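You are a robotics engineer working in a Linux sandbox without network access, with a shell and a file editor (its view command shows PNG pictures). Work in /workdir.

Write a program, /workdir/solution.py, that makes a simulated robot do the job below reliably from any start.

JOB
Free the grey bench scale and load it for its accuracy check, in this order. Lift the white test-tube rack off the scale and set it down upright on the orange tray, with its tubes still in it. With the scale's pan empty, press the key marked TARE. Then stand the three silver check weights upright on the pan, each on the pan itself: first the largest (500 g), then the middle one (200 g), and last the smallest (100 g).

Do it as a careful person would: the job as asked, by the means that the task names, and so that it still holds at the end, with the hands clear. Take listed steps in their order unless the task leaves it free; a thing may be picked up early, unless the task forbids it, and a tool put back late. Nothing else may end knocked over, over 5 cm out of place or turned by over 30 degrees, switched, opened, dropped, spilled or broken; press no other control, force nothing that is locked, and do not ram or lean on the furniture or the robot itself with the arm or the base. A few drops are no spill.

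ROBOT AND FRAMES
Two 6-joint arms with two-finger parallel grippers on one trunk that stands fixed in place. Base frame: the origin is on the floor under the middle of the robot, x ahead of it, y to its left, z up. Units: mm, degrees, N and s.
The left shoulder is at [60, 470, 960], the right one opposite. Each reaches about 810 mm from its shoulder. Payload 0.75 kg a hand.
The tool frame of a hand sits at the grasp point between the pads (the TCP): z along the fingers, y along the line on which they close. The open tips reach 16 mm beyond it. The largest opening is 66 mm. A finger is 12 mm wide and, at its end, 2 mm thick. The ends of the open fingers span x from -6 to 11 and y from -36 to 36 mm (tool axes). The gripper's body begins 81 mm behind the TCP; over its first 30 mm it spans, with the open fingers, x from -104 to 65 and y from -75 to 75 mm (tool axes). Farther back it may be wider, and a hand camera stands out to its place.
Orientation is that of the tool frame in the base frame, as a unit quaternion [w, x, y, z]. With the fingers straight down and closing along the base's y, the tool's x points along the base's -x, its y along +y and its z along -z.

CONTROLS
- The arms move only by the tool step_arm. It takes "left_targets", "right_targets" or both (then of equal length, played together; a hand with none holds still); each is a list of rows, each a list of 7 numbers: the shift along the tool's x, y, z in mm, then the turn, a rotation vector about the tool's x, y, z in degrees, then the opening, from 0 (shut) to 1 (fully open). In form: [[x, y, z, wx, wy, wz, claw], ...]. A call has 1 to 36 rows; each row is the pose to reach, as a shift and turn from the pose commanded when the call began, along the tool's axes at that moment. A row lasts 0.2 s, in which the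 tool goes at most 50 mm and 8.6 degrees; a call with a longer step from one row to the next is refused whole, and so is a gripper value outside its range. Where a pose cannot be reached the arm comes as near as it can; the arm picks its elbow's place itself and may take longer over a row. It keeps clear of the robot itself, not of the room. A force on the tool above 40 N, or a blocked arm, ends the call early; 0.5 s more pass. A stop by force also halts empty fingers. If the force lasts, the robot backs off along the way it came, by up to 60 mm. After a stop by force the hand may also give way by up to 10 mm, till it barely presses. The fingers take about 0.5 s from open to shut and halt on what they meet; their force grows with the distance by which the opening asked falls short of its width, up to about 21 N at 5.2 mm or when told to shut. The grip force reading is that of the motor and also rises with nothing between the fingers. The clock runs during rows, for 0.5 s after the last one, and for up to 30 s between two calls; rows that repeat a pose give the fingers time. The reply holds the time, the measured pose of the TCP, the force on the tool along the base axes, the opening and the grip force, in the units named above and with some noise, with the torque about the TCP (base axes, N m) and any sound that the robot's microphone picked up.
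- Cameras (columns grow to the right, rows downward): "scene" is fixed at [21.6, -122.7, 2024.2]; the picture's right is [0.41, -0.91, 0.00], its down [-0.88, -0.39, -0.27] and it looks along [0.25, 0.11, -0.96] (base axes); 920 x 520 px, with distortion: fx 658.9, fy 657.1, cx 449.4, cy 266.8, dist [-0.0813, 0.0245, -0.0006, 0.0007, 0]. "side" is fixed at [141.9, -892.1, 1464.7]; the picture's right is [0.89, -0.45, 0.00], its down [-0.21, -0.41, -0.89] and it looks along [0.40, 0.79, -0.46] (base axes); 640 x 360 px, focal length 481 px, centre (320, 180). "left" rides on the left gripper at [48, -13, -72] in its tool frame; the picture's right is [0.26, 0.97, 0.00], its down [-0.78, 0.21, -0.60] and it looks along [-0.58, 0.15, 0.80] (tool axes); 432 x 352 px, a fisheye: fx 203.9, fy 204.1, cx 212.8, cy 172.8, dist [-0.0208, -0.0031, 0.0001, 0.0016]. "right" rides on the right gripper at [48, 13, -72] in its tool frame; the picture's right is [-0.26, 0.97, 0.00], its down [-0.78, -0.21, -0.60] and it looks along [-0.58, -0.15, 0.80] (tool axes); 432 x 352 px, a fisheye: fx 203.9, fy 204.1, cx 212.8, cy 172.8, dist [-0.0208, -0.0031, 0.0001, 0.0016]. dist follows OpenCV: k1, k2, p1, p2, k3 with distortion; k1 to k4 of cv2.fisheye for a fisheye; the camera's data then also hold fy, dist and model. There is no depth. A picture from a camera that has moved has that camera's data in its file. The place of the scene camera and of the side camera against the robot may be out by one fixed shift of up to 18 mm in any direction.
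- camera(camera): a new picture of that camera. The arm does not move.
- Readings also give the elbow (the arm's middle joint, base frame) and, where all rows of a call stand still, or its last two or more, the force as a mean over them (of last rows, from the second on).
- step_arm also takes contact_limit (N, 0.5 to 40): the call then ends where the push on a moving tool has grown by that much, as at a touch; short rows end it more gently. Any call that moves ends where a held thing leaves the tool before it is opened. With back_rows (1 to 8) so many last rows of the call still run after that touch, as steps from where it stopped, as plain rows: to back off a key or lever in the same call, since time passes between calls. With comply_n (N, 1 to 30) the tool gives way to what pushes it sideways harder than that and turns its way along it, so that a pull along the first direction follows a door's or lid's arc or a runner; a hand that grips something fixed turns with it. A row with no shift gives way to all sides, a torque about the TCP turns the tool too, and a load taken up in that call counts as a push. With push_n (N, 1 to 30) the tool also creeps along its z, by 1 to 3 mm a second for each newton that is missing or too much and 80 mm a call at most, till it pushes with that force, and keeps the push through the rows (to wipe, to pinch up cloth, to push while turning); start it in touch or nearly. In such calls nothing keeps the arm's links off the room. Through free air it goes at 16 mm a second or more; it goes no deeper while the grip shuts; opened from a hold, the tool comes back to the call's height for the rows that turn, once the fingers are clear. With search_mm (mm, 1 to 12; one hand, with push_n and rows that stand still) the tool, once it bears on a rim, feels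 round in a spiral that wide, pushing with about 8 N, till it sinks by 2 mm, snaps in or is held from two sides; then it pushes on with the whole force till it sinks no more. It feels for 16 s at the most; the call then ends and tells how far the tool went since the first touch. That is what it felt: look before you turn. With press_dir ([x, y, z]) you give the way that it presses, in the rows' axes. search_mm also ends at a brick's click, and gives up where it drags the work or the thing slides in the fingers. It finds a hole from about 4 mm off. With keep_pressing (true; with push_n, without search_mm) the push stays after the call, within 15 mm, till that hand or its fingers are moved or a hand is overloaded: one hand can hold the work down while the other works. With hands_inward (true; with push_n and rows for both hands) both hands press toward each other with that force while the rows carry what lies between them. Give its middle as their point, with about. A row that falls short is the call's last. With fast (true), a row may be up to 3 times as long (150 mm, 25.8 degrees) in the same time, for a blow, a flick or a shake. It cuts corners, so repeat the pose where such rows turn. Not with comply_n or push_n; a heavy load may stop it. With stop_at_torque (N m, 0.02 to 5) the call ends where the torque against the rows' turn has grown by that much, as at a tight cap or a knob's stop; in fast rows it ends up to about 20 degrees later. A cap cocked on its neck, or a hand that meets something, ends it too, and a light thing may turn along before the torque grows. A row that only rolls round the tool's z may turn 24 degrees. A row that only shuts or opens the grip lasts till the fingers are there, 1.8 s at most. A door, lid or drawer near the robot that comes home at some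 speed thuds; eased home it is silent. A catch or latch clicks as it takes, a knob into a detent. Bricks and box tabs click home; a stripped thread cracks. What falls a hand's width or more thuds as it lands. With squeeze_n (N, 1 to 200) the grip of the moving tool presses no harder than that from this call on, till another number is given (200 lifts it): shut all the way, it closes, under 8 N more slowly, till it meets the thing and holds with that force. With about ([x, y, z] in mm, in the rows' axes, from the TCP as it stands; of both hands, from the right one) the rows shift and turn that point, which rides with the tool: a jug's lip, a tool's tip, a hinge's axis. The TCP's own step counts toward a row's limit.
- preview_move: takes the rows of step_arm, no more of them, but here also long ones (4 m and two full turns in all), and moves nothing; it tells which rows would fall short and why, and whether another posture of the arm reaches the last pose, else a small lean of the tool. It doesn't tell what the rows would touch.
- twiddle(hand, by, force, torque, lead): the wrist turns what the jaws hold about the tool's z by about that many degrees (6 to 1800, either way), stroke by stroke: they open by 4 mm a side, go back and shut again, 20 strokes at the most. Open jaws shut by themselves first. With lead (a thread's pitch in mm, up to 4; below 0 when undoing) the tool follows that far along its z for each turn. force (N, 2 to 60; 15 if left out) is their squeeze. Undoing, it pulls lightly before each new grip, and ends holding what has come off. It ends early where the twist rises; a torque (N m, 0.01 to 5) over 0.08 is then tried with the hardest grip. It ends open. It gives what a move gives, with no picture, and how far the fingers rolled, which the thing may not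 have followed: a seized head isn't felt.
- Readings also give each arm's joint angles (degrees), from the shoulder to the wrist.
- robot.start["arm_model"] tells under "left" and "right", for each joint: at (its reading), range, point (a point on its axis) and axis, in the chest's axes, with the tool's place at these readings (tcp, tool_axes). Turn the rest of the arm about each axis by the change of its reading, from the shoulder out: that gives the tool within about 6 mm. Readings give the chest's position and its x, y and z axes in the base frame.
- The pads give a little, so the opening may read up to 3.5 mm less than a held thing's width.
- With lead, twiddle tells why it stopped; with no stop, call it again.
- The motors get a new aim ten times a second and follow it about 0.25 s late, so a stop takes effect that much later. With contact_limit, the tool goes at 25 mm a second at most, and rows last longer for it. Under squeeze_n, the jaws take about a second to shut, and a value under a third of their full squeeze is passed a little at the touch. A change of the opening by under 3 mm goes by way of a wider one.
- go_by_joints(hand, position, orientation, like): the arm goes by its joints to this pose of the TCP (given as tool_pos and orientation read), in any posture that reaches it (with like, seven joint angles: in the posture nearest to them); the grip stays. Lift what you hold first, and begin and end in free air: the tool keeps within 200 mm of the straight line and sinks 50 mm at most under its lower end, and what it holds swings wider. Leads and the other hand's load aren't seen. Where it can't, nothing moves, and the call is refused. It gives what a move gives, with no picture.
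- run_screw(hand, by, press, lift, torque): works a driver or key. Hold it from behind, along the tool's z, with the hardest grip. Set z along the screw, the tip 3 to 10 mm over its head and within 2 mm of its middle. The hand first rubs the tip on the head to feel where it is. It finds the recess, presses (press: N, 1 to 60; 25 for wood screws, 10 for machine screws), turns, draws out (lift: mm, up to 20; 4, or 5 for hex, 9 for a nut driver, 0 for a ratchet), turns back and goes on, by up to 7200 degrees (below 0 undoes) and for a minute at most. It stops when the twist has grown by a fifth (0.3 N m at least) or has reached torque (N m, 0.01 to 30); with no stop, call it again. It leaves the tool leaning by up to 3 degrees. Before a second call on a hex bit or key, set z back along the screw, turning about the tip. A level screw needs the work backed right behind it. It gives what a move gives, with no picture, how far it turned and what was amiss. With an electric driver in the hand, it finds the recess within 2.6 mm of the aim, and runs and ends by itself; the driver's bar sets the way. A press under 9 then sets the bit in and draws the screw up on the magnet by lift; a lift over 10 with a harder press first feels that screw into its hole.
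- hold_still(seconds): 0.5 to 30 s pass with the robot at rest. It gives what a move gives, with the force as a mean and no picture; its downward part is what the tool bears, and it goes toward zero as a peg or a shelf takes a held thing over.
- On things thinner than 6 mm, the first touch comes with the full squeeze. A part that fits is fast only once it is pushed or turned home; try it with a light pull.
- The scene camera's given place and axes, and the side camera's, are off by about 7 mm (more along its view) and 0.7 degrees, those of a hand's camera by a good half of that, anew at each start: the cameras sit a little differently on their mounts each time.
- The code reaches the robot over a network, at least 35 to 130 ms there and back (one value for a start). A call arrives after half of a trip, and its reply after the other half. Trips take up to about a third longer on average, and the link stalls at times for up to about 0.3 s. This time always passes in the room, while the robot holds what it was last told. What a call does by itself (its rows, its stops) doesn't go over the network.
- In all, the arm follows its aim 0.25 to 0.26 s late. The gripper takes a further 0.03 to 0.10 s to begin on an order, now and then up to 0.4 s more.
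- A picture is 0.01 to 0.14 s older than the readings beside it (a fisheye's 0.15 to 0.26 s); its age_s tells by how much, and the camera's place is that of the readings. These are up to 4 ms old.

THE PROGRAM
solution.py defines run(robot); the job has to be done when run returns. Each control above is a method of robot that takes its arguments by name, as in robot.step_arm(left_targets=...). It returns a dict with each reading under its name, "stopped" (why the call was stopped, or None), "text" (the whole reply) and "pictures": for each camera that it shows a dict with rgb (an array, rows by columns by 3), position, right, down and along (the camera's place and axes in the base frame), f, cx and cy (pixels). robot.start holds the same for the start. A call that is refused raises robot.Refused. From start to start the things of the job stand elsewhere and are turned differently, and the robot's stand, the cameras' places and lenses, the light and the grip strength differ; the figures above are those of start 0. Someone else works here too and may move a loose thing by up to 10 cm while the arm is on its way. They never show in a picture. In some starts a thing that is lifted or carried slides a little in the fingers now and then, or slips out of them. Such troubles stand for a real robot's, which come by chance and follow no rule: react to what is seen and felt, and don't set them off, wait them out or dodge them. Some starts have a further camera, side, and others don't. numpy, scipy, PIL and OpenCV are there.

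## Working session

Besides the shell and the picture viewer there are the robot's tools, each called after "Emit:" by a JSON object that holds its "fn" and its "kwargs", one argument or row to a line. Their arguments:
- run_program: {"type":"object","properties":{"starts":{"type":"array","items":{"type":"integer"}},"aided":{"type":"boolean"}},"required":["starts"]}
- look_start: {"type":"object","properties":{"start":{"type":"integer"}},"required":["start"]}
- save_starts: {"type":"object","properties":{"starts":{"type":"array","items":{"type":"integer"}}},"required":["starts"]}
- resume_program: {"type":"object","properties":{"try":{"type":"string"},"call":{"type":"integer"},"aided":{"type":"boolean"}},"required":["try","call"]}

Start 0 reads:
clock: 0.0
left_tool_pos: [300.4, 469.7, 1183.6]
left_orientation: [-0.004, 0.0, 1.0, 0.001]
left_force: [-0.6, -0.6, 0.0]
left_moment: [0.01, -0.05, 0.0]
left_grip_width: 66.2
left_finger_force: 0.0
left_joint angles: [0.1, -17.5, 0.0, 84.1, -0.1, 113.9, 0.1]
left_elbow: [29.3, 469.4, 1264.3]
right_tool_pos: [279.0, -219.1, 1186.0]
right_orientation: [-0.003, 0.0, 1.0, -0.003]
right_force: [-0.4, 0.0, -1.5]
right_moment: [0.07, -0.02, -0.01]
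right_grip_width: 65.9
right_finger_force: 0.2
right_joint angles: [48.9, 0.6, 0.0, 64.5, 0.0, 115.4, 48.9]
right_elbow: [101.3, -422.0, 1258.6]
chest position: [0.0, -0.0, 960.0]
chest axes: [[1.0, 0.0, 0.0], [0.0, 1.0, 0.0], [0.0, 0.0, 1.0]]
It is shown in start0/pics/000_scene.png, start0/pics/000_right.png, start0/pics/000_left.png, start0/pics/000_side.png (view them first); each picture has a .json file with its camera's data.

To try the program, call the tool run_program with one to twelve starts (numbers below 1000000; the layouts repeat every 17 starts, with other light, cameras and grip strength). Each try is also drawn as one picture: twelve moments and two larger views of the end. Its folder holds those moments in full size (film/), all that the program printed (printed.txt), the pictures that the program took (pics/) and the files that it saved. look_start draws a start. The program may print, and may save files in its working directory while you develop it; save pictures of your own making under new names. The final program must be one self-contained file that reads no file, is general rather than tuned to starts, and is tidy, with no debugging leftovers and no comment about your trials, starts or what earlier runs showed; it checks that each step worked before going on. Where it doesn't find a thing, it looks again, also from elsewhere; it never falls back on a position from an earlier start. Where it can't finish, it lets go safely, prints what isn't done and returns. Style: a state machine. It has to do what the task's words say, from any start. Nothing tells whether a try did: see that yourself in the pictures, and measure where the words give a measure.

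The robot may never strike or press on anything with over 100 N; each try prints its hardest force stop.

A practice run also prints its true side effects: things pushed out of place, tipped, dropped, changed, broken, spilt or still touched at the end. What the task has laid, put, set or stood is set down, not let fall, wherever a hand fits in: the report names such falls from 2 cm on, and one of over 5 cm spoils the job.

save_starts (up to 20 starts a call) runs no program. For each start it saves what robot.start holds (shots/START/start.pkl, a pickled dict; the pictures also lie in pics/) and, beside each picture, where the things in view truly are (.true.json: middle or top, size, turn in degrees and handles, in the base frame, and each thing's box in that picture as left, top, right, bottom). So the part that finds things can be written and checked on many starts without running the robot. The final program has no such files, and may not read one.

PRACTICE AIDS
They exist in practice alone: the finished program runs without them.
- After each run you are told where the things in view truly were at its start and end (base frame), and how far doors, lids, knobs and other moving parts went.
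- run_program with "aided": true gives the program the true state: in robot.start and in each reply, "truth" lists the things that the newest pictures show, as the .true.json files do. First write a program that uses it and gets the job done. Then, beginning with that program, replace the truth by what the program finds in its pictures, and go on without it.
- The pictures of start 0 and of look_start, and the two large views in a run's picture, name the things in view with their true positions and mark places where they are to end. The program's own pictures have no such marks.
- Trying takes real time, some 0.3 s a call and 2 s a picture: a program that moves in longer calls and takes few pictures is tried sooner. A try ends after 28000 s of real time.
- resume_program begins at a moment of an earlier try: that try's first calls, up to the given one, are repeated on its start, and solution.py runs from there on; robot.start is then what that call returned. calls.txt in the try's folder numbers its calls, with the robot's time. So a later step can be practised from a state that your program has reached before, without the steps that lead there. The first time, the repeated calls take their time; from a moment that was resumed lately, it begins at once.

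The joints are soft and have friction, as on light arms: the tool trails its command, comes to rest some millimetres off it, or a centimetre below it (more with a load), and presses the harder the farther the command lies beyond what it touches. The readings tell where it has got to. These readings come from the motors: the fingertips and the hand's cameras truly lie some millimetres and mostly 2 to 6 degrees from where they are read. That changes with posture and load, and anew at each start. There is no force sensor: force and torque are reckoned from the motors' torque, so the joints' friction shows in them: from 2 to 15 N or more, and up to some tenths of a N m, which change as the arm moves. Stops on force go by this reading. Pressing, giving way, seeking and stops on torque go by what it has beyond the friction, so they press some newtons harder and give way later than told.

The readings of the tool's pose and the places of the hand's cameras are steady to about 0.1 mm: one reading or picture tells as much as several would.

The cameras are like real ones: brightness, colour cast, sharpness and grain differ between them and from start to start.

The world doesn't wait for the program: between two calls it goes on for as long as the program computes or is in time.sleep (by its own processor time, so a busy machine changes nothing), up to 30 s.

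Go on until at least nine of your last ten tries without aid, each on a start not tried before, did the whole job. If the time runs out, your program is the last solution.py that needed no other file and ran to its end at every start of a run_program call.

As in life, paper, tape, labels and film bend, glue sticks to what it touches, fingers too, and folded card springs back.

```bash
cd /workdir; ls -laR . | head -50; cat start0/pics/*.json; nproc; python3 -c "import cv2, scipy, numpy; print(cv2.__version__, scipy.__version__, numpy.__version__)"; pip list 2>/dev/null
```

```text
.:
total 16
drwxr-xr-x  4 agent agent 4096 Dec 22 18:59 .
drwxr-xr-x 22 root  root  4096 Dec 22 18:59 ..
drwxr-xr-x  2 agent agent 4096 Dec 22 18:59 pics
drwxr-xr-x  3 agent agent 4096 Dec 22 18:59 start0

./pics:
total 8
drwxr-xr-x 2 agent agent 4096 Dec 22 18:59 .
drwxr-xr-x 4 agent agent 4096 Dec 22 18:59 ..

./start0:
total 12
drwxr-xr-x 3 agent agent 4096 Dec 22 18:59 .
drwxr-xr-x 4 agent agent 4096 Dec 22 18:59 ..
drwxr-xr-x 2 agent agent 4096 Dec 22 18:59 pics

./start0/pics:
total 1468
drwxr-xr-x 2 agent agent   4096 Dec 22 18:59 .
drwxr-xr-x 3 agent agent   4096 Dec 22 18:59 ..
-rw-r--r-- 1 agent agent    272 Jan  1  1970 000_left.json
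-rw-r--r-- 1 agent agent 199931 Jan  1  1970 000_left.png
-rw-r--r-- 1 agent agent    275 Jan  1  1970 000_right.json
-rw-r--r-- 1 agent agent 230234 Jan  1  1970 000_right.png
-rw-r--r-- 1 agent agent    274 Jan  1  1970 000_scene.json
-rw-r--r-- 1 agent agent 653799 Jan  1  1970 000_scene.png
-rw-r--r-- 1 agent agent    197 Jan  1  1970 000_side.json
-rw-r--r-- 1 agent agent 387724 Jan  1  1970 000_side.png
{"position": [252.4, 456.4, 1256.1], "right": [-0.2559, 0.9667, 0.002], "down": [0.7789, 0.2049, 0.5926], "along": [0.5725, 0.1533, -0.8055], "f": 203.9, "cx": 212.8, "cy": 172.8, "fy": 204.1, "dist": [-0.0208, -0.0031, 0.0001, 0.0016], "model": "fisheye", "age_s": 0.169}{"position": [230.3, -205.7, 1259.6], "right": [0.2567, 0.9664, -0.0086], "down": [0.778, -0.2014, 0.5952], "along": [0.5735, -0.1595, -0.8035], "f": 203.9, "cx": 212.8, "cy": 172.8, "fy": 204.1, "dist": [-0.0208, -0.0031, 0.0001, 0.0016], "model": "fisheye", "age_s": 0.204}{"position": [21.6, -122.7, 2024.2], "right": [0.4103, -0.912, 0.0], "down": [-0.8775, -0.3947, -0.2724], "along": [0.2484, 0.1117, -0.9622], "f": 658.9, "cx": 449.4, "cy": 266.8, "fy": 657.1, "dist": [-0.0813, 0.0245, -0.0006, 0.0007, 0], "model": "radial", "age_s": 0.084}{"position": [141.9, -892.1, 1464.7], "right": [0.8942, -0.4476, 0.0], "down": [-0.2065, -0.4126, -0.8872], "along": [0.3971, 0.7934, -0.4614], "f": 480.7, "cx": 320.0, "cy": 180.0, "age_s": 0.082}2
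4.12.0 1.16.1 2.3.5
```

View /workdir/start0/pics/000_scene.png

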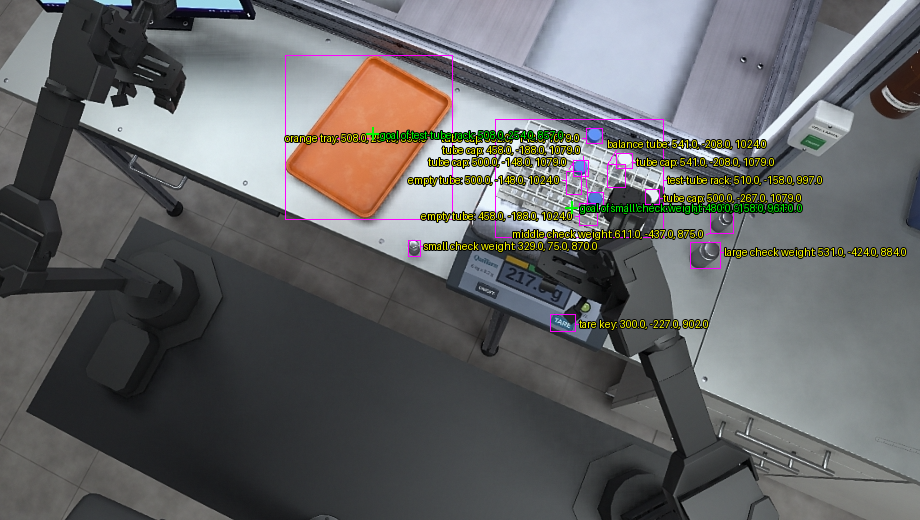

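View /workdir/start0/pics/000_right.png

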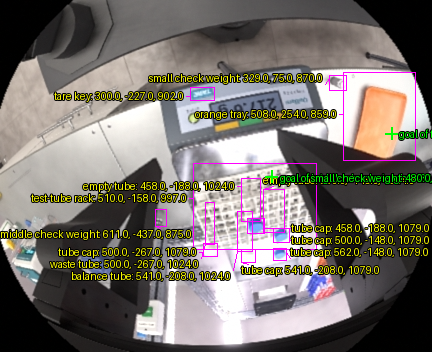

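View /workdir/start0/pics/000_left.png

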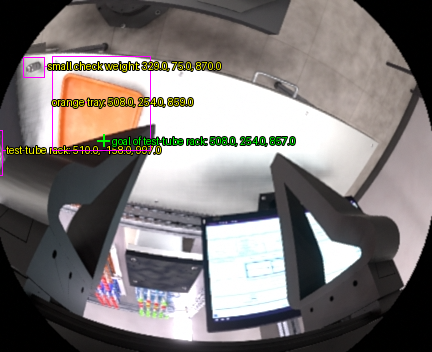

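View /workdir/start0/pics/000_side.png

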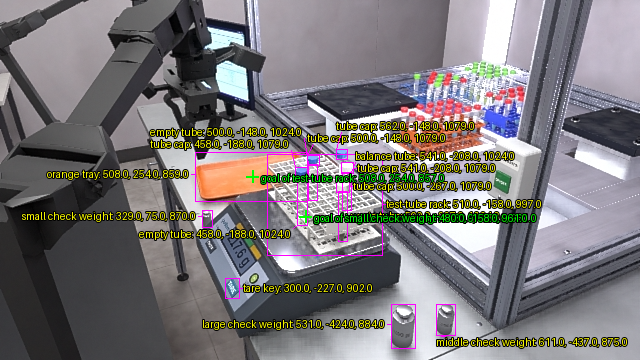

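Emit:
{"fn": "save_starts", "kwargs": {
  "starts": [0,1,2,3,4,5,6,7,8,9,10,11,12,13,14,15,16]
}}

```text
shots/0: start.pkl, pics/000_scene.true.json, pics/000_right.true.json, pics/000_left.true.json, pics/000_side.true.json
shots/1: start.pkl, pics/000_scene.true.json, pics/000_right.true.json, pics/000_left.true.json, pics/000_side.true.json
shots/2: start.pkl, pics/000_scene.true.json, pics/000_right.true.json, pics/000_left.true.json, pics/000_side.true.json
shots/3: start.pkl, pics/000_scene.true.json, pics/000_right.true.json, pics/000_left.true.json, pics/000_side.true.json
shots/4: start.pkl, pics/000_scene.true.json, pics/000_right.true.json, pics/000_left.true.json, pics/000_side.true.json
shots/5: start.pkl, pics/000_scene.true.json, pics/000_right.true.json, pics/000_left.true.json, pics/000_side.true.json
shots/6: start.pkl, pics/000_scene.true.json, pics/000_right.true.json, pics/000_left.true.json, pics/000_side.true.json
shots/7: start.pkl, pics/000_scene.true.json, pics/000_right.true.json, pics/000_left.true.json, pics/000_side.true.json
shots/8: start.pkl, pics/000_scene.true.json, pics/000_right.true.json, pics/000_left.true.json, pics/000_side.true.json
shots/9: start.pkl, pics/000_scene.true.json, pics/000_right.true.json, pics/000_left.true.json, pics/000_side.true.json
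shots/10: start.pkl, pics/000_scene.true.json, pics/000_right.true.json, pics/000_left.true.json, pics/000_side.true.json
shots/11: start.pkl, pics/000_scene.true.json, pics/000_right.true.json, pics/000_left.true.json, pics/000_side.true.json
shots/12: start.pkl, pics/000_scene.true.json, pics/000_right.true.json, pics/000_left.true.json, pics/000_side.true.json
shots/13: start.pkl, pics/000_scene.true.json, pics/000_right.true.json, pics/000_left.true.json, pics/000_side.true.json
shots/14: start.pkl, pics/000_scene.true.json, pics/000_right.true.json, pics/000_left.true.json, pics/000_side.true.json
shots/15: start.pkl, pics/000_scene.true.json, pics/000_right.true.json, pics/000_left.true.json, pics/000_side.true.json
shots/16: start.pkl, pics/000_scene.true.json, pics/000_right.true.json, pics/000_left.true.json, pics/000_side.true.json
```

```bash
cd /workdir; ls -R shots/0; cat shots/0/pics/000_scene.true.json; python3 -c "
import pickle
s=pickle.load(open('shots/0/start.pkl','rb'))
for k,v in s.items():
    if k=='pictures':
        for c,p in v.items(): print(c,{a:(b if a!='rgb' else b.shape) for a,b in p.items()})
    else: print(k,v)
"
```

```text
shots/0:
pics
start.pkl

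shots/0/pics:
000_left.json
000_left.png
000_left.true.json
000_right.json
000_right.png
000_right.true.json
000_scene.json
000_scene.png
000_scene.true.json
000_side.json
000_side.png
000_side.true.json
{"time_s": 0.0, "things": [{"name": "test-tube rack", "centre": [510.0, -158.0, 997.0], "size": [127.0, 250.0, 70.0], "yaw": -180.0, "tilt": 0, "foot_top_z": [962.0, 1032.0], "handles": [[510.0, -39.0, 1014.0], [510.0, -278.0, 1014.0]], "box": [495, 119, 663, 237]}, {"name": "orange tray", "centre": [508.0, 254.0, 859.0], "size": [207.0, 309.0, 19.0], "yaw": -99.0, "tilt": 0, "foot_top_z": [850.0, 869.0], "box": [285, 55, 452, 219]}, {"name": "tare key", "centre": [300.0, -227.0, 902.0], "handles": [[299.0, -227.0, 904.0]], "moves": "slides", "axis": [0.57, 0.0, -0.82], "now": -0.0, "shut_open": [0.0, 2.0], "box": [550, 314, 575, 331]}, {"name": "large check weight", "centre": [531.0, -424.0, 884.0], "size": [37.0, 36.0, 69.0], "yaw": -43.0, "tilt": 0, "foot_top_z": [850.0, 919.0], "box": [690, 242, 720, 268]}, {"name": "scale pan", "top": [480.0, -158.0, 961.0], "size": [280.0, 210.0], "yaw": -90.0}, {"name": "middle check weight", "centre": [611.0, -437.0, 875.0], "size": [27.0, 26.0, 51.0], "yaw": -29.0, "tilt": 0, "foot_top_z": [850.0, 901.0], "box": [710, 212, 733, 233]}, {"name": "small check weight", "centre": [329.0, 75.0, 870.0], "size": [21.0, 21.0, 40.0], "yaw": -156.0, "tilt": 0, "foot_top_z": [850.0, 890.0], "box": [408, 240, 420, 256]}, {"name": "tube cap", "centre": [458.0, -188.0, 1079.0], "size": [22.0, 22.0, 12.0], "yaw": -133.0, "tilt": 0, "foot_top_z": [1073.0, 1085.0], "box": [587, 192, 603, 207]}, {"name": "empty tube", "centre": [458.0, -188.0, 1024.0], "size": [17.0, 17.0, 118.0], "yaw": -133.0, "tilt": 0, "foot_top_z": [965.0, 1083.0], "box": [579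, 203, 597, 225]}, {"name": "tube cap", "centre": [500.0, -267.0, 1079.0], "size": [22.0, 22.0, 12.0], "yaw": -135.0, "tilt": 0, "foot_top_z": [1073.0, 1085.0], "box": [645, 189, 659, 204]}, {"name": "tube cap", "centre": [500.0, -148.0, 1079.0], "size": [22.0, 22.0, 12.0], "yaw": 152.0, "tilt": 0, "foot_top_z": [1073.0, 1085.0], "box": [573, 160, 588, 176]}, {"name": "waste tube", "centre": [500.0, -267.0, 1024.0], "size": [17.0, 17.0, 118.0], "yaw": -135.0, "tilt": 0, "foot_top_z": [965.0, 1083.0]}, {"name": "empty tube", "centre": [500.0, -148.0, 1024.0], "size": [17.0, 17.0, 118.0], "yaw": 152.0, "tilt": 0, "foot_top_z": [965.0, 1083.0], "box": [566, 171, 581, 194]}, {"name": "tube cap", "centre": [541.0, -208.0, 1079.0], "size": [22.0, 22.0, 12.0], "yaw": 134.0, "tilt": 0, "foot_top_z": [1073.0, 1085.0], "box": [616, 153, 632, 168]}, {"name": "balance tube", "centre": [541.0, -208.0, 1024.0], "size": [17.0, 17.0, 118.0], "yaw": 134.0, "tilt": 0, "foot_top_z": [965.0, 1083.0], "box": [607, 164, 625, 187]}, {"name": "tube cap", "centre": [562.0, -148.0, 1079.0], "size": [22.0, 22.0, 12.0], "yaw": 130.0, "tilt": 0, "foot_top_z": [1073.0, 1085.0], "box": [586, 128, 602, 143]}]}stopped None
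text clock: 0.0
left_tool_pos: [300.4, 469.7, 1183.6]
left_orientation: [-0.004, 0.0, 1.0, 0.001]
left_force: [-0.6, -0.6, 0.0]
left_moment: [0.01, -0.05, 0.0]
left_grip_width: 66.2
left_finger_force: 0.0
left_joint angles: [0.1, -17.5, 0.0, 84.1, -0.1, 113.9, 0.1]
left_elbow: [29.3, 469.4, 1264.3]
right_tool_pos: [279.0, -219.1, 1186.0]
right_orientation: [-0.003, 0.0, 1.0, -0.003]
right_force: [-0.4, 0.0, -1.5]
right_moment: [0.07, -0.02, -0.01]
right_grip_width: 65.9
right_finger_force: 0.2
right_joint angles: [48.9, 0.6, 0.0, 64.5, 0.0, 115.4, 48.9]
right_elbow: [101.3, -422.0, 1258.6]
chest position: [0.0, -0.0, 960.0]
chest axes: [[1.0, 0.0, 0.0], [0.0, 1.0, 0.0], [0.0, 0.0, 1.0]]
clock 0.0
left_tool_pos [300.4, 469.7, 1183.6]
left_orientation [-0.004, 0.0, 1.0, 0.001]
left_force [-0.6, -0.6, 0.0]
left_moment [0.01, -0.05, 0.0]
left_grip_width 66.2
left_finger_force 0.0
left_joint angles [0.1, -17.5, 0.0, 84.1, -0.1, 113.9, 0.1]
left_elbow [29.3, 469.4, 1264.3]
right_tool_pos [279.0, -219.1, 1186.0]
right_orientation [-0.003, 0.0, 1.0, -0.003]
right_force [-0.4, 0.0, -1.5]
right_moment [0.07, -0.02, -0.01]
right_grip_width 65.9
right_finger_force 0.2
right_joint angles [48.9, 0.6, 0.0, 64.5, 0.0, 115.4, 48.9]
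right_elbow [101.3, -422.0, 1258.6]
chest position [0.0, -0.0, 960.0]
chest axes [[1.0, 0.0, 0.0], [0.0, 1.0, 0.0], [0.0, 0.0, 1.0]]
scene {'position': array([  21.6, -122.7, 2024.2]), 'right': array([ 0.4103, -0.912 ,  0.    ]), 'down': array([-0.8775, -0.3947, -0.2724]), 'along': array([ 0.2484,  0.1117, -0.9622]), 'f': 658.9, 'cx': 449.4, 'cy': 266.8, 'fy': 657.1, 'dist': array([-0.0813,  0.0245, -0.0006,  0.0007,  0.    ]), 'model': 'radial', 'age_s': 0.084, 'rgb': (520, 920, 3)}
right {'position': array([ 230.3, -205.7, 1259.6]), 'right': array([ 0.2567,  0.9664, -0.0086]), 'down': array([ 0.778 , -0.2014,  0.5952]), 'along': array([ 0.5735, -0.1595, -0.8035]), 'f': 203.9, 'cx': 212.8, 'cy': 172.8, 'fy': 204.1, 'dist': array([-0.0208, -0.0031,  0.0001,  0.0016]), 'model': 'fisheye', 'age_s': 0.204, 'rgb': (352, 432, 3)}
left {'position': array([ 252.4,  456.4, 1256.1]), 'right': array([-0.2559,  0.9667,  0.002 ]), 'down': array([0.7789, 0.2049, 0.5926]), 'along': array([ 0.5725,  0.1533, -0.8055]), 'f': 203.9, 'cx': 212.8, 'cy': 172.8, 'fy': 204.1, 'dist': array([-0.0208, -0.0031,  0.0001,  0.0016]), 'model': 'fisheye', 'age_s': 0.169, 'rgb': (352, 432, 3)}
side {'position': array([ 141.9, -892.1, 1464.7]), 'right': array([ 0.8942, -0.4476,  0.    ]), 'down': array([-0.2065, -0.4126, -0.8872]), 'along': array([ 0.3971,  0.7934, -0.4614]), 'f': 480.7, 'cx': 320.0, 'cy': 180.0, 'age_s': 0.082, 'rgb': (360, 640, 3)}
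arm_model {'left': {'at': [0.1, -17.53, 0.0, 84.07, -0.12, 113.86, 0.05], 'range': [[-175.0, 175.0], [-104.0, 70.0], [0.0, 0.0], [2.0, 178.0], [-175.0, 175.0], [-105.0, 126.0], [-175.0, 175.0]], 'point': [[60.0, 470.0, -48.1], [60.0, 470.0, 0.0], [60.0, 470.0, 0.0], [26.4, 470.1, 304.0], [209.9, 469.7, 383.6], [301.6, 469.6, 423.4], [300.9, 469.8, 318.7]], 'axis': [[0.0, 0.0, -1.0], [0.0018, 1.0, 0.0], [0.0, 0.0, 0.0], [0.0018, 1.0, 0.0], [-0.9173, 0.0017, -0.3982], [0.001, 1.0, 0.0019], [0.0069, -0.0019, 1.0]], 'slides': [False, False, False, False, False, False, False], 'tcp': [300.3, 469.9, 223.7], 'tool_axes': [[-1.0, -0.0007, 0.0062], [-0.0007, 1.0, 0.0019], [-0.0062, 0.0019, -1.0]]}, 'right': {'at': [48.92, 0.62, 0.0, 64.46, 0.0, 115.43, 48.85], 'range': [[-175.0, 175.0], [-104.0, 70.0], [0.0, 0.0], [2.0, 178.0], [-175.0, 175.0], [-105.0, 126.0], [-175.0, 175.0]], 'point': [[60.0, -470.0, -48.0], [60.0, -470.0, 0.0], [60.0, -470.0, 0.0], [101.3, -422.7, 299.3], [220.4, -286.0, 383.6], [280.0, -217.6, 425.8], [279.4, -218.3, 321.0]], 'axis': [[0.0, 0.0, 1.0], [-0.7538, 0.6571, 0.0], [0.0, 0.0, 0.0], [-0.7538, 0.6571, 0.0], [0.5959, 0.6836, 0.4214], [-0.7538, 0.6571, -0.0001], [-0.0058, -0.0067, -1.0]], 'slides': [False, False, False, False, False, False, False], 'tcp': [279.0, -218.9, 226.0], 'tool_axes': [[-1.0, -0.0003, 0.005], [-0.0004, 1.0, -0.0067], [-0.005, -0.0067, -1.0]]}}
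```

View /workdir/shots/0/pics/000_scene.png

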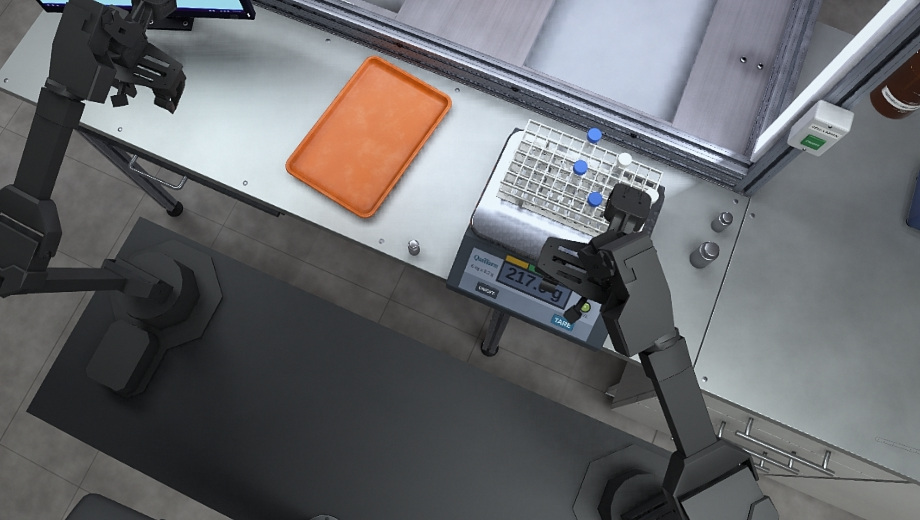

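```bash
cd /workdir; mkdir -p dev; cat > dev/summ.py <<'E'
import json,glob,pickle,sys
import numpy as np
for s in range(17):
    th={}
    tubes=set()
    for c in ['scene','right','left','side']:
        try: d=json.load(open(f'shots/{s}/pics/000_{c}.true.json'))
        except: continue
        for t in d['things']:
            if 'tube' in t['name'] and 'rack' not in t['name']:
                if 'cap' in t['name']: tubes.add(tuple(t['centre']))
            else: th[t['name']]=t
    st=pickle.load(open(f'shots/{s}/start.pkl','rb'))
    print('== start',s,list(st['pictures']),st['left_tool_pos'],st['right_tool_pos'],st['pictures']['scene']['position'],st['pictures']['scene']['along'],st['pictures']['scene']['f'], st['chest position'])
    for n,t in th.items():
        print('   ',n,t.get('centre',t.get('top')),t.get('size'),t.get('yaw'),t.get('handles',''),t.get('foot_top_z',''),t.get('axis',''))
    print('    tubes',sorted(tubes))
E
python3 dev/summ.py
python3 - <<'E'
from PIL import Image
for k in range(3):
    im=Image.new('RGB',(1840,1560))
    for i in range(6):
        s=k*6+i
        if s>16: break
        im.paste(Image.open(f'/workdir/shots/{s}/pics/000_scene.png'),((i%2)*920,(i//2)*520))
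    im.save(f'/workdir/dev/m{k}.png')
E
```

```text
== start 0 ['scene', 'right', 'left', 'side'] [300.4, 469.7, 1183.6] [279.0, -219.1, 1186.0] [  21.6 -122.7 2024.2] [ 0.2484  0.1117 -0.9622] 658.9 [0.0, -0.0, 960.0]
    test-tube rack [510.0, -158.0, 997.0] [127.0, 250.0, 70.0] -180.0 [[510.0, -39.0, 1014.0], [510.0, -278.0, 1014.0]] [962.0, 1032.0] 
    orange tray [508.0, 254.0, 859.0] [207.0, 309.0, 19.0] -99.0  [850.0, 869.0] 
    tare key [300.0, -227.0, 902.0] None None [[299.0, -227.0, 904.0]]  [0.57, 0.0, -0.82]
    large check weight [531.0, -424.0, 884.0] [37.0, 36.0, 69.0] -43.0  [850.0, 919.0] 
    scale pan [480.0, -158.0, 961.0] [280.0, 210.0] -90.0   
    middle check weight [611.0, -437.0, 875.0] [27.0, 26.0, 51.0] -29.0  [850.0, 901.0] 
    small check weight [329.0, 75.0, 870.0] [21.0, 21.0, 40.0] -156.0  [850.0, 890.0] 
    tubes [(458.0, -188.0, 1079.0), (500.0, -267.0, 1079.0), (500.0, -148.0, 1079.0), (541.0, -208.0, 1079.0), (562.0, -148.0, 1079.0)]
== start 1 ['scene', 'right', 'left', 'side'] [300.8, 469.8, 1182.1] [271.0, -319.3, 1186.3] [ 507.3  287.9 2021.5] [-0.0758 -0.2885 -0.9545] 483.0 [-0.1, -0.0, 959.9]
    test-tube rack [460.0, -165.0, 997.0] [127.0, 250.0, 70.0] 180.0 [[460.0, -46.0, 1014.0], [460.0, -285.0, 1014.0]] [962.0, 1032.0] 
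    orange tray [458.0, 274.0, 859.0] [207.0, 309.0, 19.0] -172.0  [850.0, 869.0] 
    tare key [250.0, -234.0, 902.0] None None [[249.0, -234.0, 904.0]]  [0.57, 0.0, -0.82]
    large check weight [361.0, -480.0, 884.0] [37.0, 36.0, 69.0] 101.0  [850.0, 919.0] 
    scale pan [430.0, -165.0, 961.0] [280.0, 210.0] -90.0   
    middle check weight [622.0, -425.0, 875.0] [27.0, 26.0, 51.0] 16.0  [850.0, 901.0] 
    small check weight [316.0, 68.0, 870.0] [21.0, 21.0, 40.0] 95.0  [850.0, 890.0] 
    tubes [(408.0, -195.0, 1079.0), (450.0, -274.0, 1079.0), (450.0, -155.0, 1079.0), (491.0, -215.0, 1079.0), (512.0, -155.0, 1079.0)]
== start 2 ['scene', 'right', 'left', 'side'] [300.9, 469.7, 1184.1] [255.5, -331.9, 1186.3] [ 476.6 -127.5 2062.8] [-0.152  -0.0321 -0.9879] 590.4 [-0.1, -0.0, 960.1]
    test-tube rack [460.0, -214.0, 997.0] [127.0, 250.0, 70.0] 180.0 [[460.0, -95.0, 1014.0], [460.0, -334.0, 1014.0]] [962.0, 1032.0] 
    orange tray [484.0, 168.0, 859.0] [207.0, 309.0, 19.0] 94.0  [850.0, 869.0] 
    tare key [250.0, -283.0, 902.0] None None [[249.0, -283.0, 904.0]]  [0.57, 0.0, -0.82]
    large check weight [398.0, -549.0, 884.0] [37.0, 36.0, 69.0] -111.0  [850.0, 919.0] 
    scale pan [430.0, -214.0, 961.0] [280.0, 210.0] -90.0   
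    middle check weight [455.0, -481.0, 875.0] [27.0, 26.0, 51.0] 35.0  [850.0, 901.0] 
    small check weight [294.0, 75.0, 870.0] [21.0, 21.0, 40.0] 45.0  [850.0, 890.0] 
    tubes [(408.0, -244.0, 1079.0), (450.0, -323.0, 1079.0), (450.0, -204.0, 1079.0), (491.0, -264.0, 1079.0), (512.0, -204.0, 1079.0)]
== start 3 ['scene', 'right', 'left', 'side'] [301.3, 469.5, 1183.9] [250.8, -381.5, 1186.9] [ 648.8 -116.6 2097.2] [-0.2945  0.0529 -0.9542] 658.9 [-0.1, -0.0, 959.8]
    test-tube rack [460.0, -317.0, 997.0] [127.0, 250.0, 70.0] 180.0 [[460.0, -198.0, 1014.0], [460.0, -437.0, 1014.0]] [962.0, 1032.0] 
    orange tray [411.0, 121.0, 859.0] [207.0, 309.0, 19.0] 133.0  [850.0, 869.0] 
    tare key [250.0, -386.0, 902.0] None None [[249.0, -386.0, 904.0]]  [0.57, 0.0, -0.82]
    large check weight [473.0, -532.0, 884.0] [37.0, 36.0, 69.0] -73.0  [850.0, 919.0] 
    scale pan [430.0, -317.0, 961.0] [280.0, 210.0] -90.0   
    middle check weight [472.0, -665.0, 875.0] [27.0, 26.0, 51.0] 125.0  [850.0, 901.0] 
    small check weight [323.0, -133.0, 870.0] [21.0, 21.0, 40.0] -1.0  [850.0, 890.0] 
    tubes [(408.0, -347.0, 1079.0), (450.0, -426.0, 1079.0), (450.0, -307.0, 1079.0), (491.0, -367.0, 1079.0), (512.0, -307.0, 1079.0)]
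== start 4 ['scene', 'right', 'left', 'side'] [300.6, 470.4, 1183.1] [267.5, -321.6, 1186.5] [ 675.8 -150.5 2105. ] [-0.193   0.1007 -0.976 ] 505.7 [-0.1, 0.3, 960.0]
    test-tube rack [510.0, -320.0, 997.0] [127.0, 250.0, 70.0] 180.0 [[510.0, -201.0, 1014.0], [510.0, -440.0, 1014.0]] [962.0, 1032.0] 
    orange tray [514.0, 121.0, 859.0] [207.0, 309.0, 19.0] -80.0  [850.0, 869.0] 
    tare key [300.0, -389.0, 902.0] None None [[299.0, -389.0, 904.0]]  [0.57, 0.0, -0.82]
    large check weight [545.0, -528.0, 884.0] [37.0, 36.0, 69.0] -107.0  [850.0, 919.0] 
    scale pan [480.0, -320.0, 961.0] [280.0, 210.0] -90.0   
    middle check weight [644.0, -579.0, 875.0] [27.0, 26.0, 51.0] -78.0  [850.0, 901.0] 
    small check weight [426.0, -143.0, 870.0] [21.0, 21.0, 40.0] 26.0  [850.0, 890.0] 
    scale power key [300.0, -245.0, 902.0] None None [[299.0, -245.0, 904.0]]  [0.57, 0.0, -0.82]
    tubes [(458.0, -350.0, 1079.0), (500.0, -429.0, 1079.0), (500.0, -310.0, 1079.0), (541.0, -370.0, 1079.0), (562.0, -310.0, 1079.0)]
== start 5 ['scene', 'right', 'left', 'side'] [300.5, 469.9, 1183.1] [252.0, -334.6, 1186.5] [ 604.4   23.9 2064.9] [-0.3717 -0.0396 -0.9275] 658.9 [-0.0, -0.0, 960.0]
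    test-tube rack [410.0, -233.0, 997.0] [127.0, 250.0, 70.0] 180.0 [[410.0, -114.0, 1014.0], [410.0, -353.0, 1014.0]] [962.0, 1032.0] 
    orange tray [365.0, 227.0, 859.0] [207.0, 309.0, 19.0] -148.0  [850.0, 869.0] 
    tare key [200.0, -302.0, 902.0] None None [[199.0, -302.0, 904.0]]  [0.57, 0.0, -0.82]
    large check weight [290.0, -524.0, 884.0] [37.0, 36.0, 69.0] 30.0  [850.0, 919.0] 
    scale pan [380.0, -233.0, 961.0] [280.0, 210.0] -90.0   
    middle check weight [462.0, -574.0, 875.0] [27.0, 26.0, 51.0] 119.0  [850.0, 901.0] 
    small check weight [372.0, -16.0, 870.0] [21.0, 21.0, 40.0] 40.0  [850.0, 890.0] 
    tubes [(358.0, -263.0, 1079.0), (400.0, -342.0, 1079.0), (400.0, -223.0, 1079.0), (441.0, -283.0, 1079.0), (462.0, -223.0, 1079.0)]
== start 6 ['scene', 'right', 'left', 'side'] [300.6, 470.0, 1158.1] [274.3, -224.1, 1185.8] [ 317.2  104.8 2002.3] [-0.0298 -0.1925 -0.9808] 458.6 [0.1, -0.2, 960.0]
    test-tube rack [510.0, -140.0, 997.0] [127.0, 250.0, 70.0] 180.0 [[510.0, -21.0, 1014.0], [510.0, -260.0, 1014.0]] [962.0, 1032.0] 
    orange tray [500.0, 190.0, 859.0] [207.0, 309.0, 19.0] 0.0  [850.0, 869.0] 
    tare key [300.0, -209.0, 902.0] None None [[299.0, -209.0, 904.0]]  [0.57, 0.0, -0.82]
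    large check weight [341.0, -362.0, 884.0] [37.0, 36.0, 69.0] -49.0  [850.0, 919.0] 
    scale pan [480.0, -140.0, 961.0] [280.0, 210.0] -90.0   
    middle check weight [500.0, -339.0, 875.0] [27.0, 26.0, 51.0] -61.0  [850.0, 901.0] 
    small check weight [347.0, 122.0, 870.0] [21.0, 21.0, 40.0] -149.0  [850.0, 890.0] 
    tubes [(458.0, -170.0, 1079.0), (500.0, -249.0, 1079.0), (500.0, -130.0, 1079.0), (541.0, -190.0, 1079.0), (562.0, -130.0, 1079.0)]
== start 7 ['scene', 'right', 'left', 'side'] [300.7, 470.2, 1183.4] [287.4, -304.7, 1186.3] [ 571.6 -405.3 2034.3] [-0.1493  0.159  -0.9759] 539.8 [0.0, 0.0, 960.1]
    test-tube rack [510.0, -252.0, 997.0] [127.0, 250.0, 70.0] 180.0 [[510.0, -133.0, 1014.0], [510.0, -372.0, 1014.0]] [962.0, 1032.0] 
    orange tray [560.0, 193.0, 859.0] [207.0, 309.0, 19.0] 166.0  [850.0, 869.0] 
    tare key [300.0, -321.0, 902.0] None None [[299.0, -321.0, 904.0]]  [0.57, 0.0, -0.82]
    large check weight [540.0, -528.0, 884.0] [37.0, 36.0, 69.0] 90.0  [850.0, 919.0] 
    scale pan [480.0, -252.0, 961.0] [280.0, 210.0] -90.0   
    middle check weight [651.0, -512.0, 875.0] [27.0, 26.0, 51.0] 103.0  [850.0, 901.0] 
    small check weight [320.0, 75.0, 870.0] [21.0, 21.0, 40.0] -145.0  [850.0, 890.0] 
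    tubes [(458.0, -282.0, 1079.0), (500.0, -361.0, 1079.0), (500.0, -242.0, 1079.0), (541.0, -302.0, 1079.0), (562.0, -242.0, 1079.0)]
== start 8 ['scene', 'right', 'left', 'side'] [300.6, 469.8, 1185.2] [298.7, -293.0, 1186.3] [  74.6 -300.2 1992.3] [ 0.2682  0.1564 -0.9506] 658.9 [-0.1, 0.1, 959.9]
    test-tube rack [510.0, -140.0, 997.0] [127.0, 250.0, 70.0] 180.0 [[510.0, -21.0, 1014.0], [510.0, -260.0, 1014.0]] [962.0, 1032.0] 
    orange tray [496.0, 223.0, 859.0] [207.0, 309.0, 19.0] -12.0  [850.0, 869.0] 
    tare key [300.0, -209.0, 902.0] None None [[299.0, -209.0, 904.0]]  [0.57, 0.0, -0.82]
    large check weight [492.0, -481.0, 884.0] [37.0, 36.0, 69.0] 119.0  [850.0, 919.0] 
    scale pan [480.0, -140.0, 961.0] [280.0, 210.0] -90.0   
    middle check weight [578.0, -356.0, 875.0] [27.0, 26.0, 51.0] 118.0  [850.0, 901.0] 
    small check weight [335.0, 187.0, 870.0] [21.0, 21.0, 40.0] 108.0  [850.0, 890.0] 
    tubes [(458.0, -170.0, 1079.0), (500.0, -249.0, 1079.0), (500.0, -130.0, 1079.0), (541.0, -190.0, 1079.0), (562.0, -130.0, 1079.0)]
== start 9 ['scene', 'right', 'left', 'side'] [300.7, 469.8, 1158.3] [279.2, -218.9, 1210.6] [ 736.9  149.3 2015.9] [-0.3609 -0.1374 -0.9224] 648.8 [-0.0, -0.0, 960.0]
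    test-tube rack [560.0, -169.0, 997.0] [127.0, 250.0, 70.0] 180.0 [[560.0, -50.0, 1014.0], [560.0, -289.0, 1014.0]] [962.0, 1032.0] 
    orange tray [548.0, 179.0, 859.0] [207.0, 309.0, 19.0] -177.0  [850.0, 869.0] 
    tare key [350.0, -238.0, 902.0] None None [[349.0, -238.0, 904.0]]  [0.57, 0.0, -0.82]
    large check weight [596.0, -424.0, 884.0] [37.0, 36.0, 69.0] -73.0  [850.0, 919.0] 
    scale pan [530.0, -169.0, 961.0] [280.0, 210.0] -90.0   
    middle check weight [586.0, -508.0, 875.0] [27.0, 26.0, 51.0] -38.0  [850.0, 901.0] 
    small check weight [411.0, 109.0, 870.0] [21.0, 21.0, 40.0] -7.0  [850.0, 890.0] 
    scale power key [350.0, -94.0, 902.0] None None [[349.0, -94.0, 904.0]]  [0.57, 0.0, -0.82]
    tubes [(508.0, -199.0, 1079.0), (550.0, -278.0, 1079.0), (550.0, -159.0, 1079.0), (591.0, -219.0, 1079.0), (612.0, -159.0, 1079.0)]
== start 10 ['scene', 'right', 'left', 'side'] [294.4, 342.0, 1186.1] [300.3, -470.0, 1158.4] [ 550.9  364.4 2265.6] [-0.1441  0.0607 -0.9877] 658.9 [0.0, -0.1, 960.2]
    test-tube rack [510.0, 501.0, 997.0] [127.0, 250.0, 70.0] -180.0 [[510.0, 620.0, 1014.0], [510.0, 381.0, 1014.0]] [962.0, 1032.0] 
    orange tray [500.0, 831.0, 859.0] [207.0, 309.0, 19.0] 0.0  [850.0, 869.0] 
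    tare key [300.0, 432.0, 902.0] None None [[299.0, 432.0, 904.0]]  [0.57, 0.0, -0.82]
    large check weight [321.0, 301.0, 884.0] [37.0, 36.0, 69.0] 117.0  [850.0, 919.0] 
    scale pan [480.0, 501.0, 961.0] [280.0, 210.0] -90.0   
    middle check weight [663.0, 322.0, 875.0] [27.0, 26.0, 51.0] -54.0  [850.0, 901.0] 
    small check weight [364.0, 845.0, 870.0] [21.0, 21.0, 40.0] 138.0  [850.0, 890.0] 
    spray bottle trigger [533.0, -570.0, 1075.0] None None [[526.0, -570.0, 1070.0]]  [0.0, -1.0, 0.0]
    sponge [365.0, -445.0, 866.0] None None   
    tubes [(458.0, 471.0, 1079.0), (500.0, 392.0, 1079.0), (500.0, 511.0, 1079.0), (541.0, 451.0, 1079.0)]
== start 11 ['scene', 'right', 'left', 'side'] [300.5, 469.7, 1158.7] [280.3, -217.0, 1185.2] [ 539.2  -47.2 2080.6] [-0.1522  0.0306 -0.9879] 601.1 [-0.2, -0.0, 959.9]
    test-tube rack [510.0, -135.0, 997.0] [127.0, 250.0, 70.0] -180.0 [[510.0, -16.0, 1014.0], [510.0, -255.0, 1014.0]] [962.0, 1032.0] 
    orange tray [552.0, 245.0, 859.0] [207.0, 309.0, 19.0] -164.0  [850.0, 869.0] 
    tare key [300.0, -204.0, 902.0] None None [[299.0, -204.0, 904.0]]  [0.57, 0.0, -0.82]
    large check weight [322.0, -403.0, 884.0] [37.0, 36.0, 69.0] -142.0  [850.0, 919.0] 
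    scale pan [480.0, -135.0, 961.0] [280.0, 210.0] -90.0   
    middle check weight [634.0, -437.0, 875.0] [27.0, 26.0, 51.0] 22.0  [850.0, 901.0] 
    small check weight [335.0, 112.0, 870.0] [21.0, 21.0, 40.0] 23.0  [850.0, 890.0] 
    tubes [(458.0, -165.0, 1079.0), (500.0, -244.0, 1079.0), (500.0, -125.0, 1079.0), (541.0, -185.0, 1079.0), (562.0, -125.0, 1079.0)]
== start 12 ['scene', 'right', 'left', 'side'] [300.6, 470.1, 1182.7] [245.9, -338.3, 1186.9] [ 562.8   29.  2071.8] [-0.2456 -0.1885 -0.9509] 658.9 [0.0, -0.1, 960.0]
    test-tube rack [410.0, -185.0, 997.0] [127.0, 250.0, 70.0] -180.0 [[410.0, -66.0, 1014.0], [410.0, -305.0, 1014.0]] [962.0, 1032.0] 
    orange tray [400.0, 145.0, 859.0] [207.0, 309.0, 19.0] 0.0  [850.0, 869.0] 
    tare key [200.0, -254.0, 902.0] None None [[199.0, -254.0, 904.0]]  [0.57, 0.0, -0.82]
    large check weight [441.0, -461.0, 884.0] [37.0, 36.0, 69.0] 131.0  [850.0, 919.0] 
    scale pan [380.0, -185.0, 961.0] [280.0, 210.0] -90.0   
    middle check weight [532.0, -485.0, 875.0] [27.0, 26.0, 51.0] 105.0  [850.0, 901.0] 
    small check weight [255.0, 61.0, 870.0] [21.0, 21.0, 40.0] 5.0  [850.0, 890.0] 
    tubes [(358.0, -215.0, 1079.0), (400.0, -294.0, 1079.0), (400.0, -175.0, 1079.0), (441.0, -235.0, 1079.0), (462.0, -175.0, 1079.0)]
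== start 13 ['scene', 'right', 'left', 'side'] [274.9, 316.4, 1186.0] [300.6, -469.5, 1157.8] [ 466.9  166.1 2142.4] [-0.1217  0.0026 -0.9926] 658.9 [0.0, -0.1, 960.1]
    test-tube rack [541.0, 180.0, 997.0] [127.0, 250.0, 70.0] -180.0 [[541.0, 299.0, 1014.0], [541.0, 60.0, 1014.0]] [962.0, 1032.0] 
    orange tray [533.0, 545.0, 859.0] [207.0, 309.0, 19.0] 0.0  [850.0, 869.0] 
    tare key [331.0, 111.0, 902.0] None None [[330.0, 111.0, 904.0]]  [0.57, 0.0, -0.82]
    large check weight [412.0, -110.0, 884.0] [37.0, 36.0, 69.0] -66.0  [850.0, 919.0] 
    scale pan [511.0, 180.0, 961.0] [280.0, 210.0] -90.0   
    middle check weight [588.0, -52.0, 875.0] [27.0, 26.0, 51.0] -9.0  [850.0, 901.0] 
    small check weight [330.0, 436.0, 870.0] [21.0, 21.0, 40.0] -9.0  [850.0, 890.0] 
    scale power key [331.0, 255.0, 902.0] None None [[330.0, 255.0, 904.0]]  [0.57, 0.0, -0.82]
    stirring rod [305.0, -500.0, 853.0] [250.0, 7.0, 7.0] -84.0  [850.0, 857.0] 
    lab beaker [520.0, -470.0, 897.0] [75.0, 71.0, 95.0] -90.0  [850.0, 945.0] 
    tubes [(489.0, 150.0, 1079.0), (531.0, 71.0, 1079.0), (531.0, 190.0, 1079.0), (572.0, 130.0, 1079.0), (593.0, 190.0, 1079.0)]
== start 14 ['scene', 'right', 'left', 'side'] [300.1, 470.1, 1158.0] [271.4, -318.0, 1186.2] [ 323.4 -179.5 2037.9] [-0.0369  0.0687 -0.997 ] 513.8 [0.1, -0.0, 960.0]
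    test-tube rack [510.0, -161.0, 997.0] [127.0, 250.0, 70.0] 180.0 [[510.0, -42.0, 1014.0], [510.0, -281.0, 1014.0]] [962.0, 1032.0] 
    orange tray [500.0, 169.0, 859.0] [207.0, 309.0, 19.0] 0.0  [850.0, 869.0] 
    tare key [300.0, -230.0, 902.0] None None [[299.0, -230.0, 904.0]]  [0.57, 0.0, -0.82]
    large check weight [396.0, -475.0, 884.0] [37.0, 36.0, 69.0] 120.0  [850.0, 919.0] 
    scale pan [480.0, -161.0, 961.0] [280.0, 210.0] -90.0   
    middle check weight [455.0, -473.0, 875.0] [27.0, 26.0, 51.0] -161.0  [850.0, 901.0] 
    small check weight [364.0, 202.0, 870.0] [21.0, 21.0, 40.0] -35.0  [850.0, 890.0] 
    tubes [(458.0, -191.0, 1079.0), (500.0, -270.0, 1079.0), (500.0, -151.0, 1079.0), (541.0, -211.0, 1079.0), (562.0, -151.0, 1079.0)]
== start 15 ['scene', 'right', 'left', 'side'] [275.1, 315.7, 1186.2] [300.7, -470.0, 1158.6] [ 584.4  369.  2084.9] [-0.2428 -0.1309 -0.9612] 591.0 [-0.0, 0.0, 960.0]
    test-tube rack [510.0, 188.0, 997.0] [127.0, 250.0, 70.0] -180.0 [[510.0, 307.0, 1014.0], [510.0, 68.0, 1014.0]] [962.0, 1032.0] 
    orange tray [528.0, 528.0, 859.0] [207.0, 309.0, 19.0] -173.0  [850.0, 869.0] 
    tare key [300.0, 119.0, 902.0] None None [[299.0, 119.0, 904.0]]  [0.57, 0.0, -0.82]
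    large check weight [316.0, -2.0, 884.0] [37.0, 36.0, 69.0] 95.0  [850.0, 919.0] 
    scale pan [480.0, 188.0, 961.0] [280.0, 210.0] -90.0   
    middle check weight [520.0, -61.0, 875.0] [27.0, 26.0, 51.0] -95.0  [850.0, 901.0] 
    small check weight [347.0, 501.0, 870.0] [21.0, 21.0, 40.0] -78.0  [850.0, 890.0] 
    scale power key [300.0, 263.0, 902.0] None None [[299.0, 263.0, 904.0]]  [0.57, 0.0, -0.82]
    tubes [(458.0, 158.0, 1079.0), (500.0, 79.0, 1079.0), (500.0, 198.0, 1079.0), (541.0, 138.0, 1079.0), (562.0, 198.0, 1079.0)]
== start 16 ['scene', 'right', 'left', 'side'] [300.3, 470.5, 1158.6] [289.8, -203.9, 1184.7] [ 532.4  170.5 2043.3] [-0.1203 -0.167  -0.9786] 560.4 [-0.1, 0.1, 960.0]
    test-tube rack [460.0, -103.0, 997.0] [127.0, 250.0, 70.0] -180.0 [[460.0, 16.0, 1014.0], [460.0, -223.0, 1014.0]] [962.0, 1032.0] 
    orange tray [515.0, 253.0, 859.0] [207.0, 309.0, 19.0] 174.0  [850.0, 869.0] 
    tare key [250.0, -172.0, 902.0] None None [[249.0, -172.0, 904.0]]  [0.57, 0.0, -0.82]
    large check weight [476.0, -369.0, 884.0] [37.0, 36.0, 69.0] 69.0  [850.0, 919.0] 
    scale pan [430.0, -103.0, 961.0] [280.0, 210.0] -90.0   
    middle check weight [562.0, -425.0, 875.0] [27.0, 26.0, 51.0] 101.0  [850.0, 901.0] 
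    small check weight [288.0, 140.0, 870.0] [21.0, 21.0, 40.0] -34.0  [850.0, 890.0] 
    tubes [(408.0, -133.0, 1079.0), (450.0, -212.0, 1079.0), (450.0, -93.0, 1079.0), (491.0, -153.0, 1079.0), (512.0, -93.0, 1079.0)]
```

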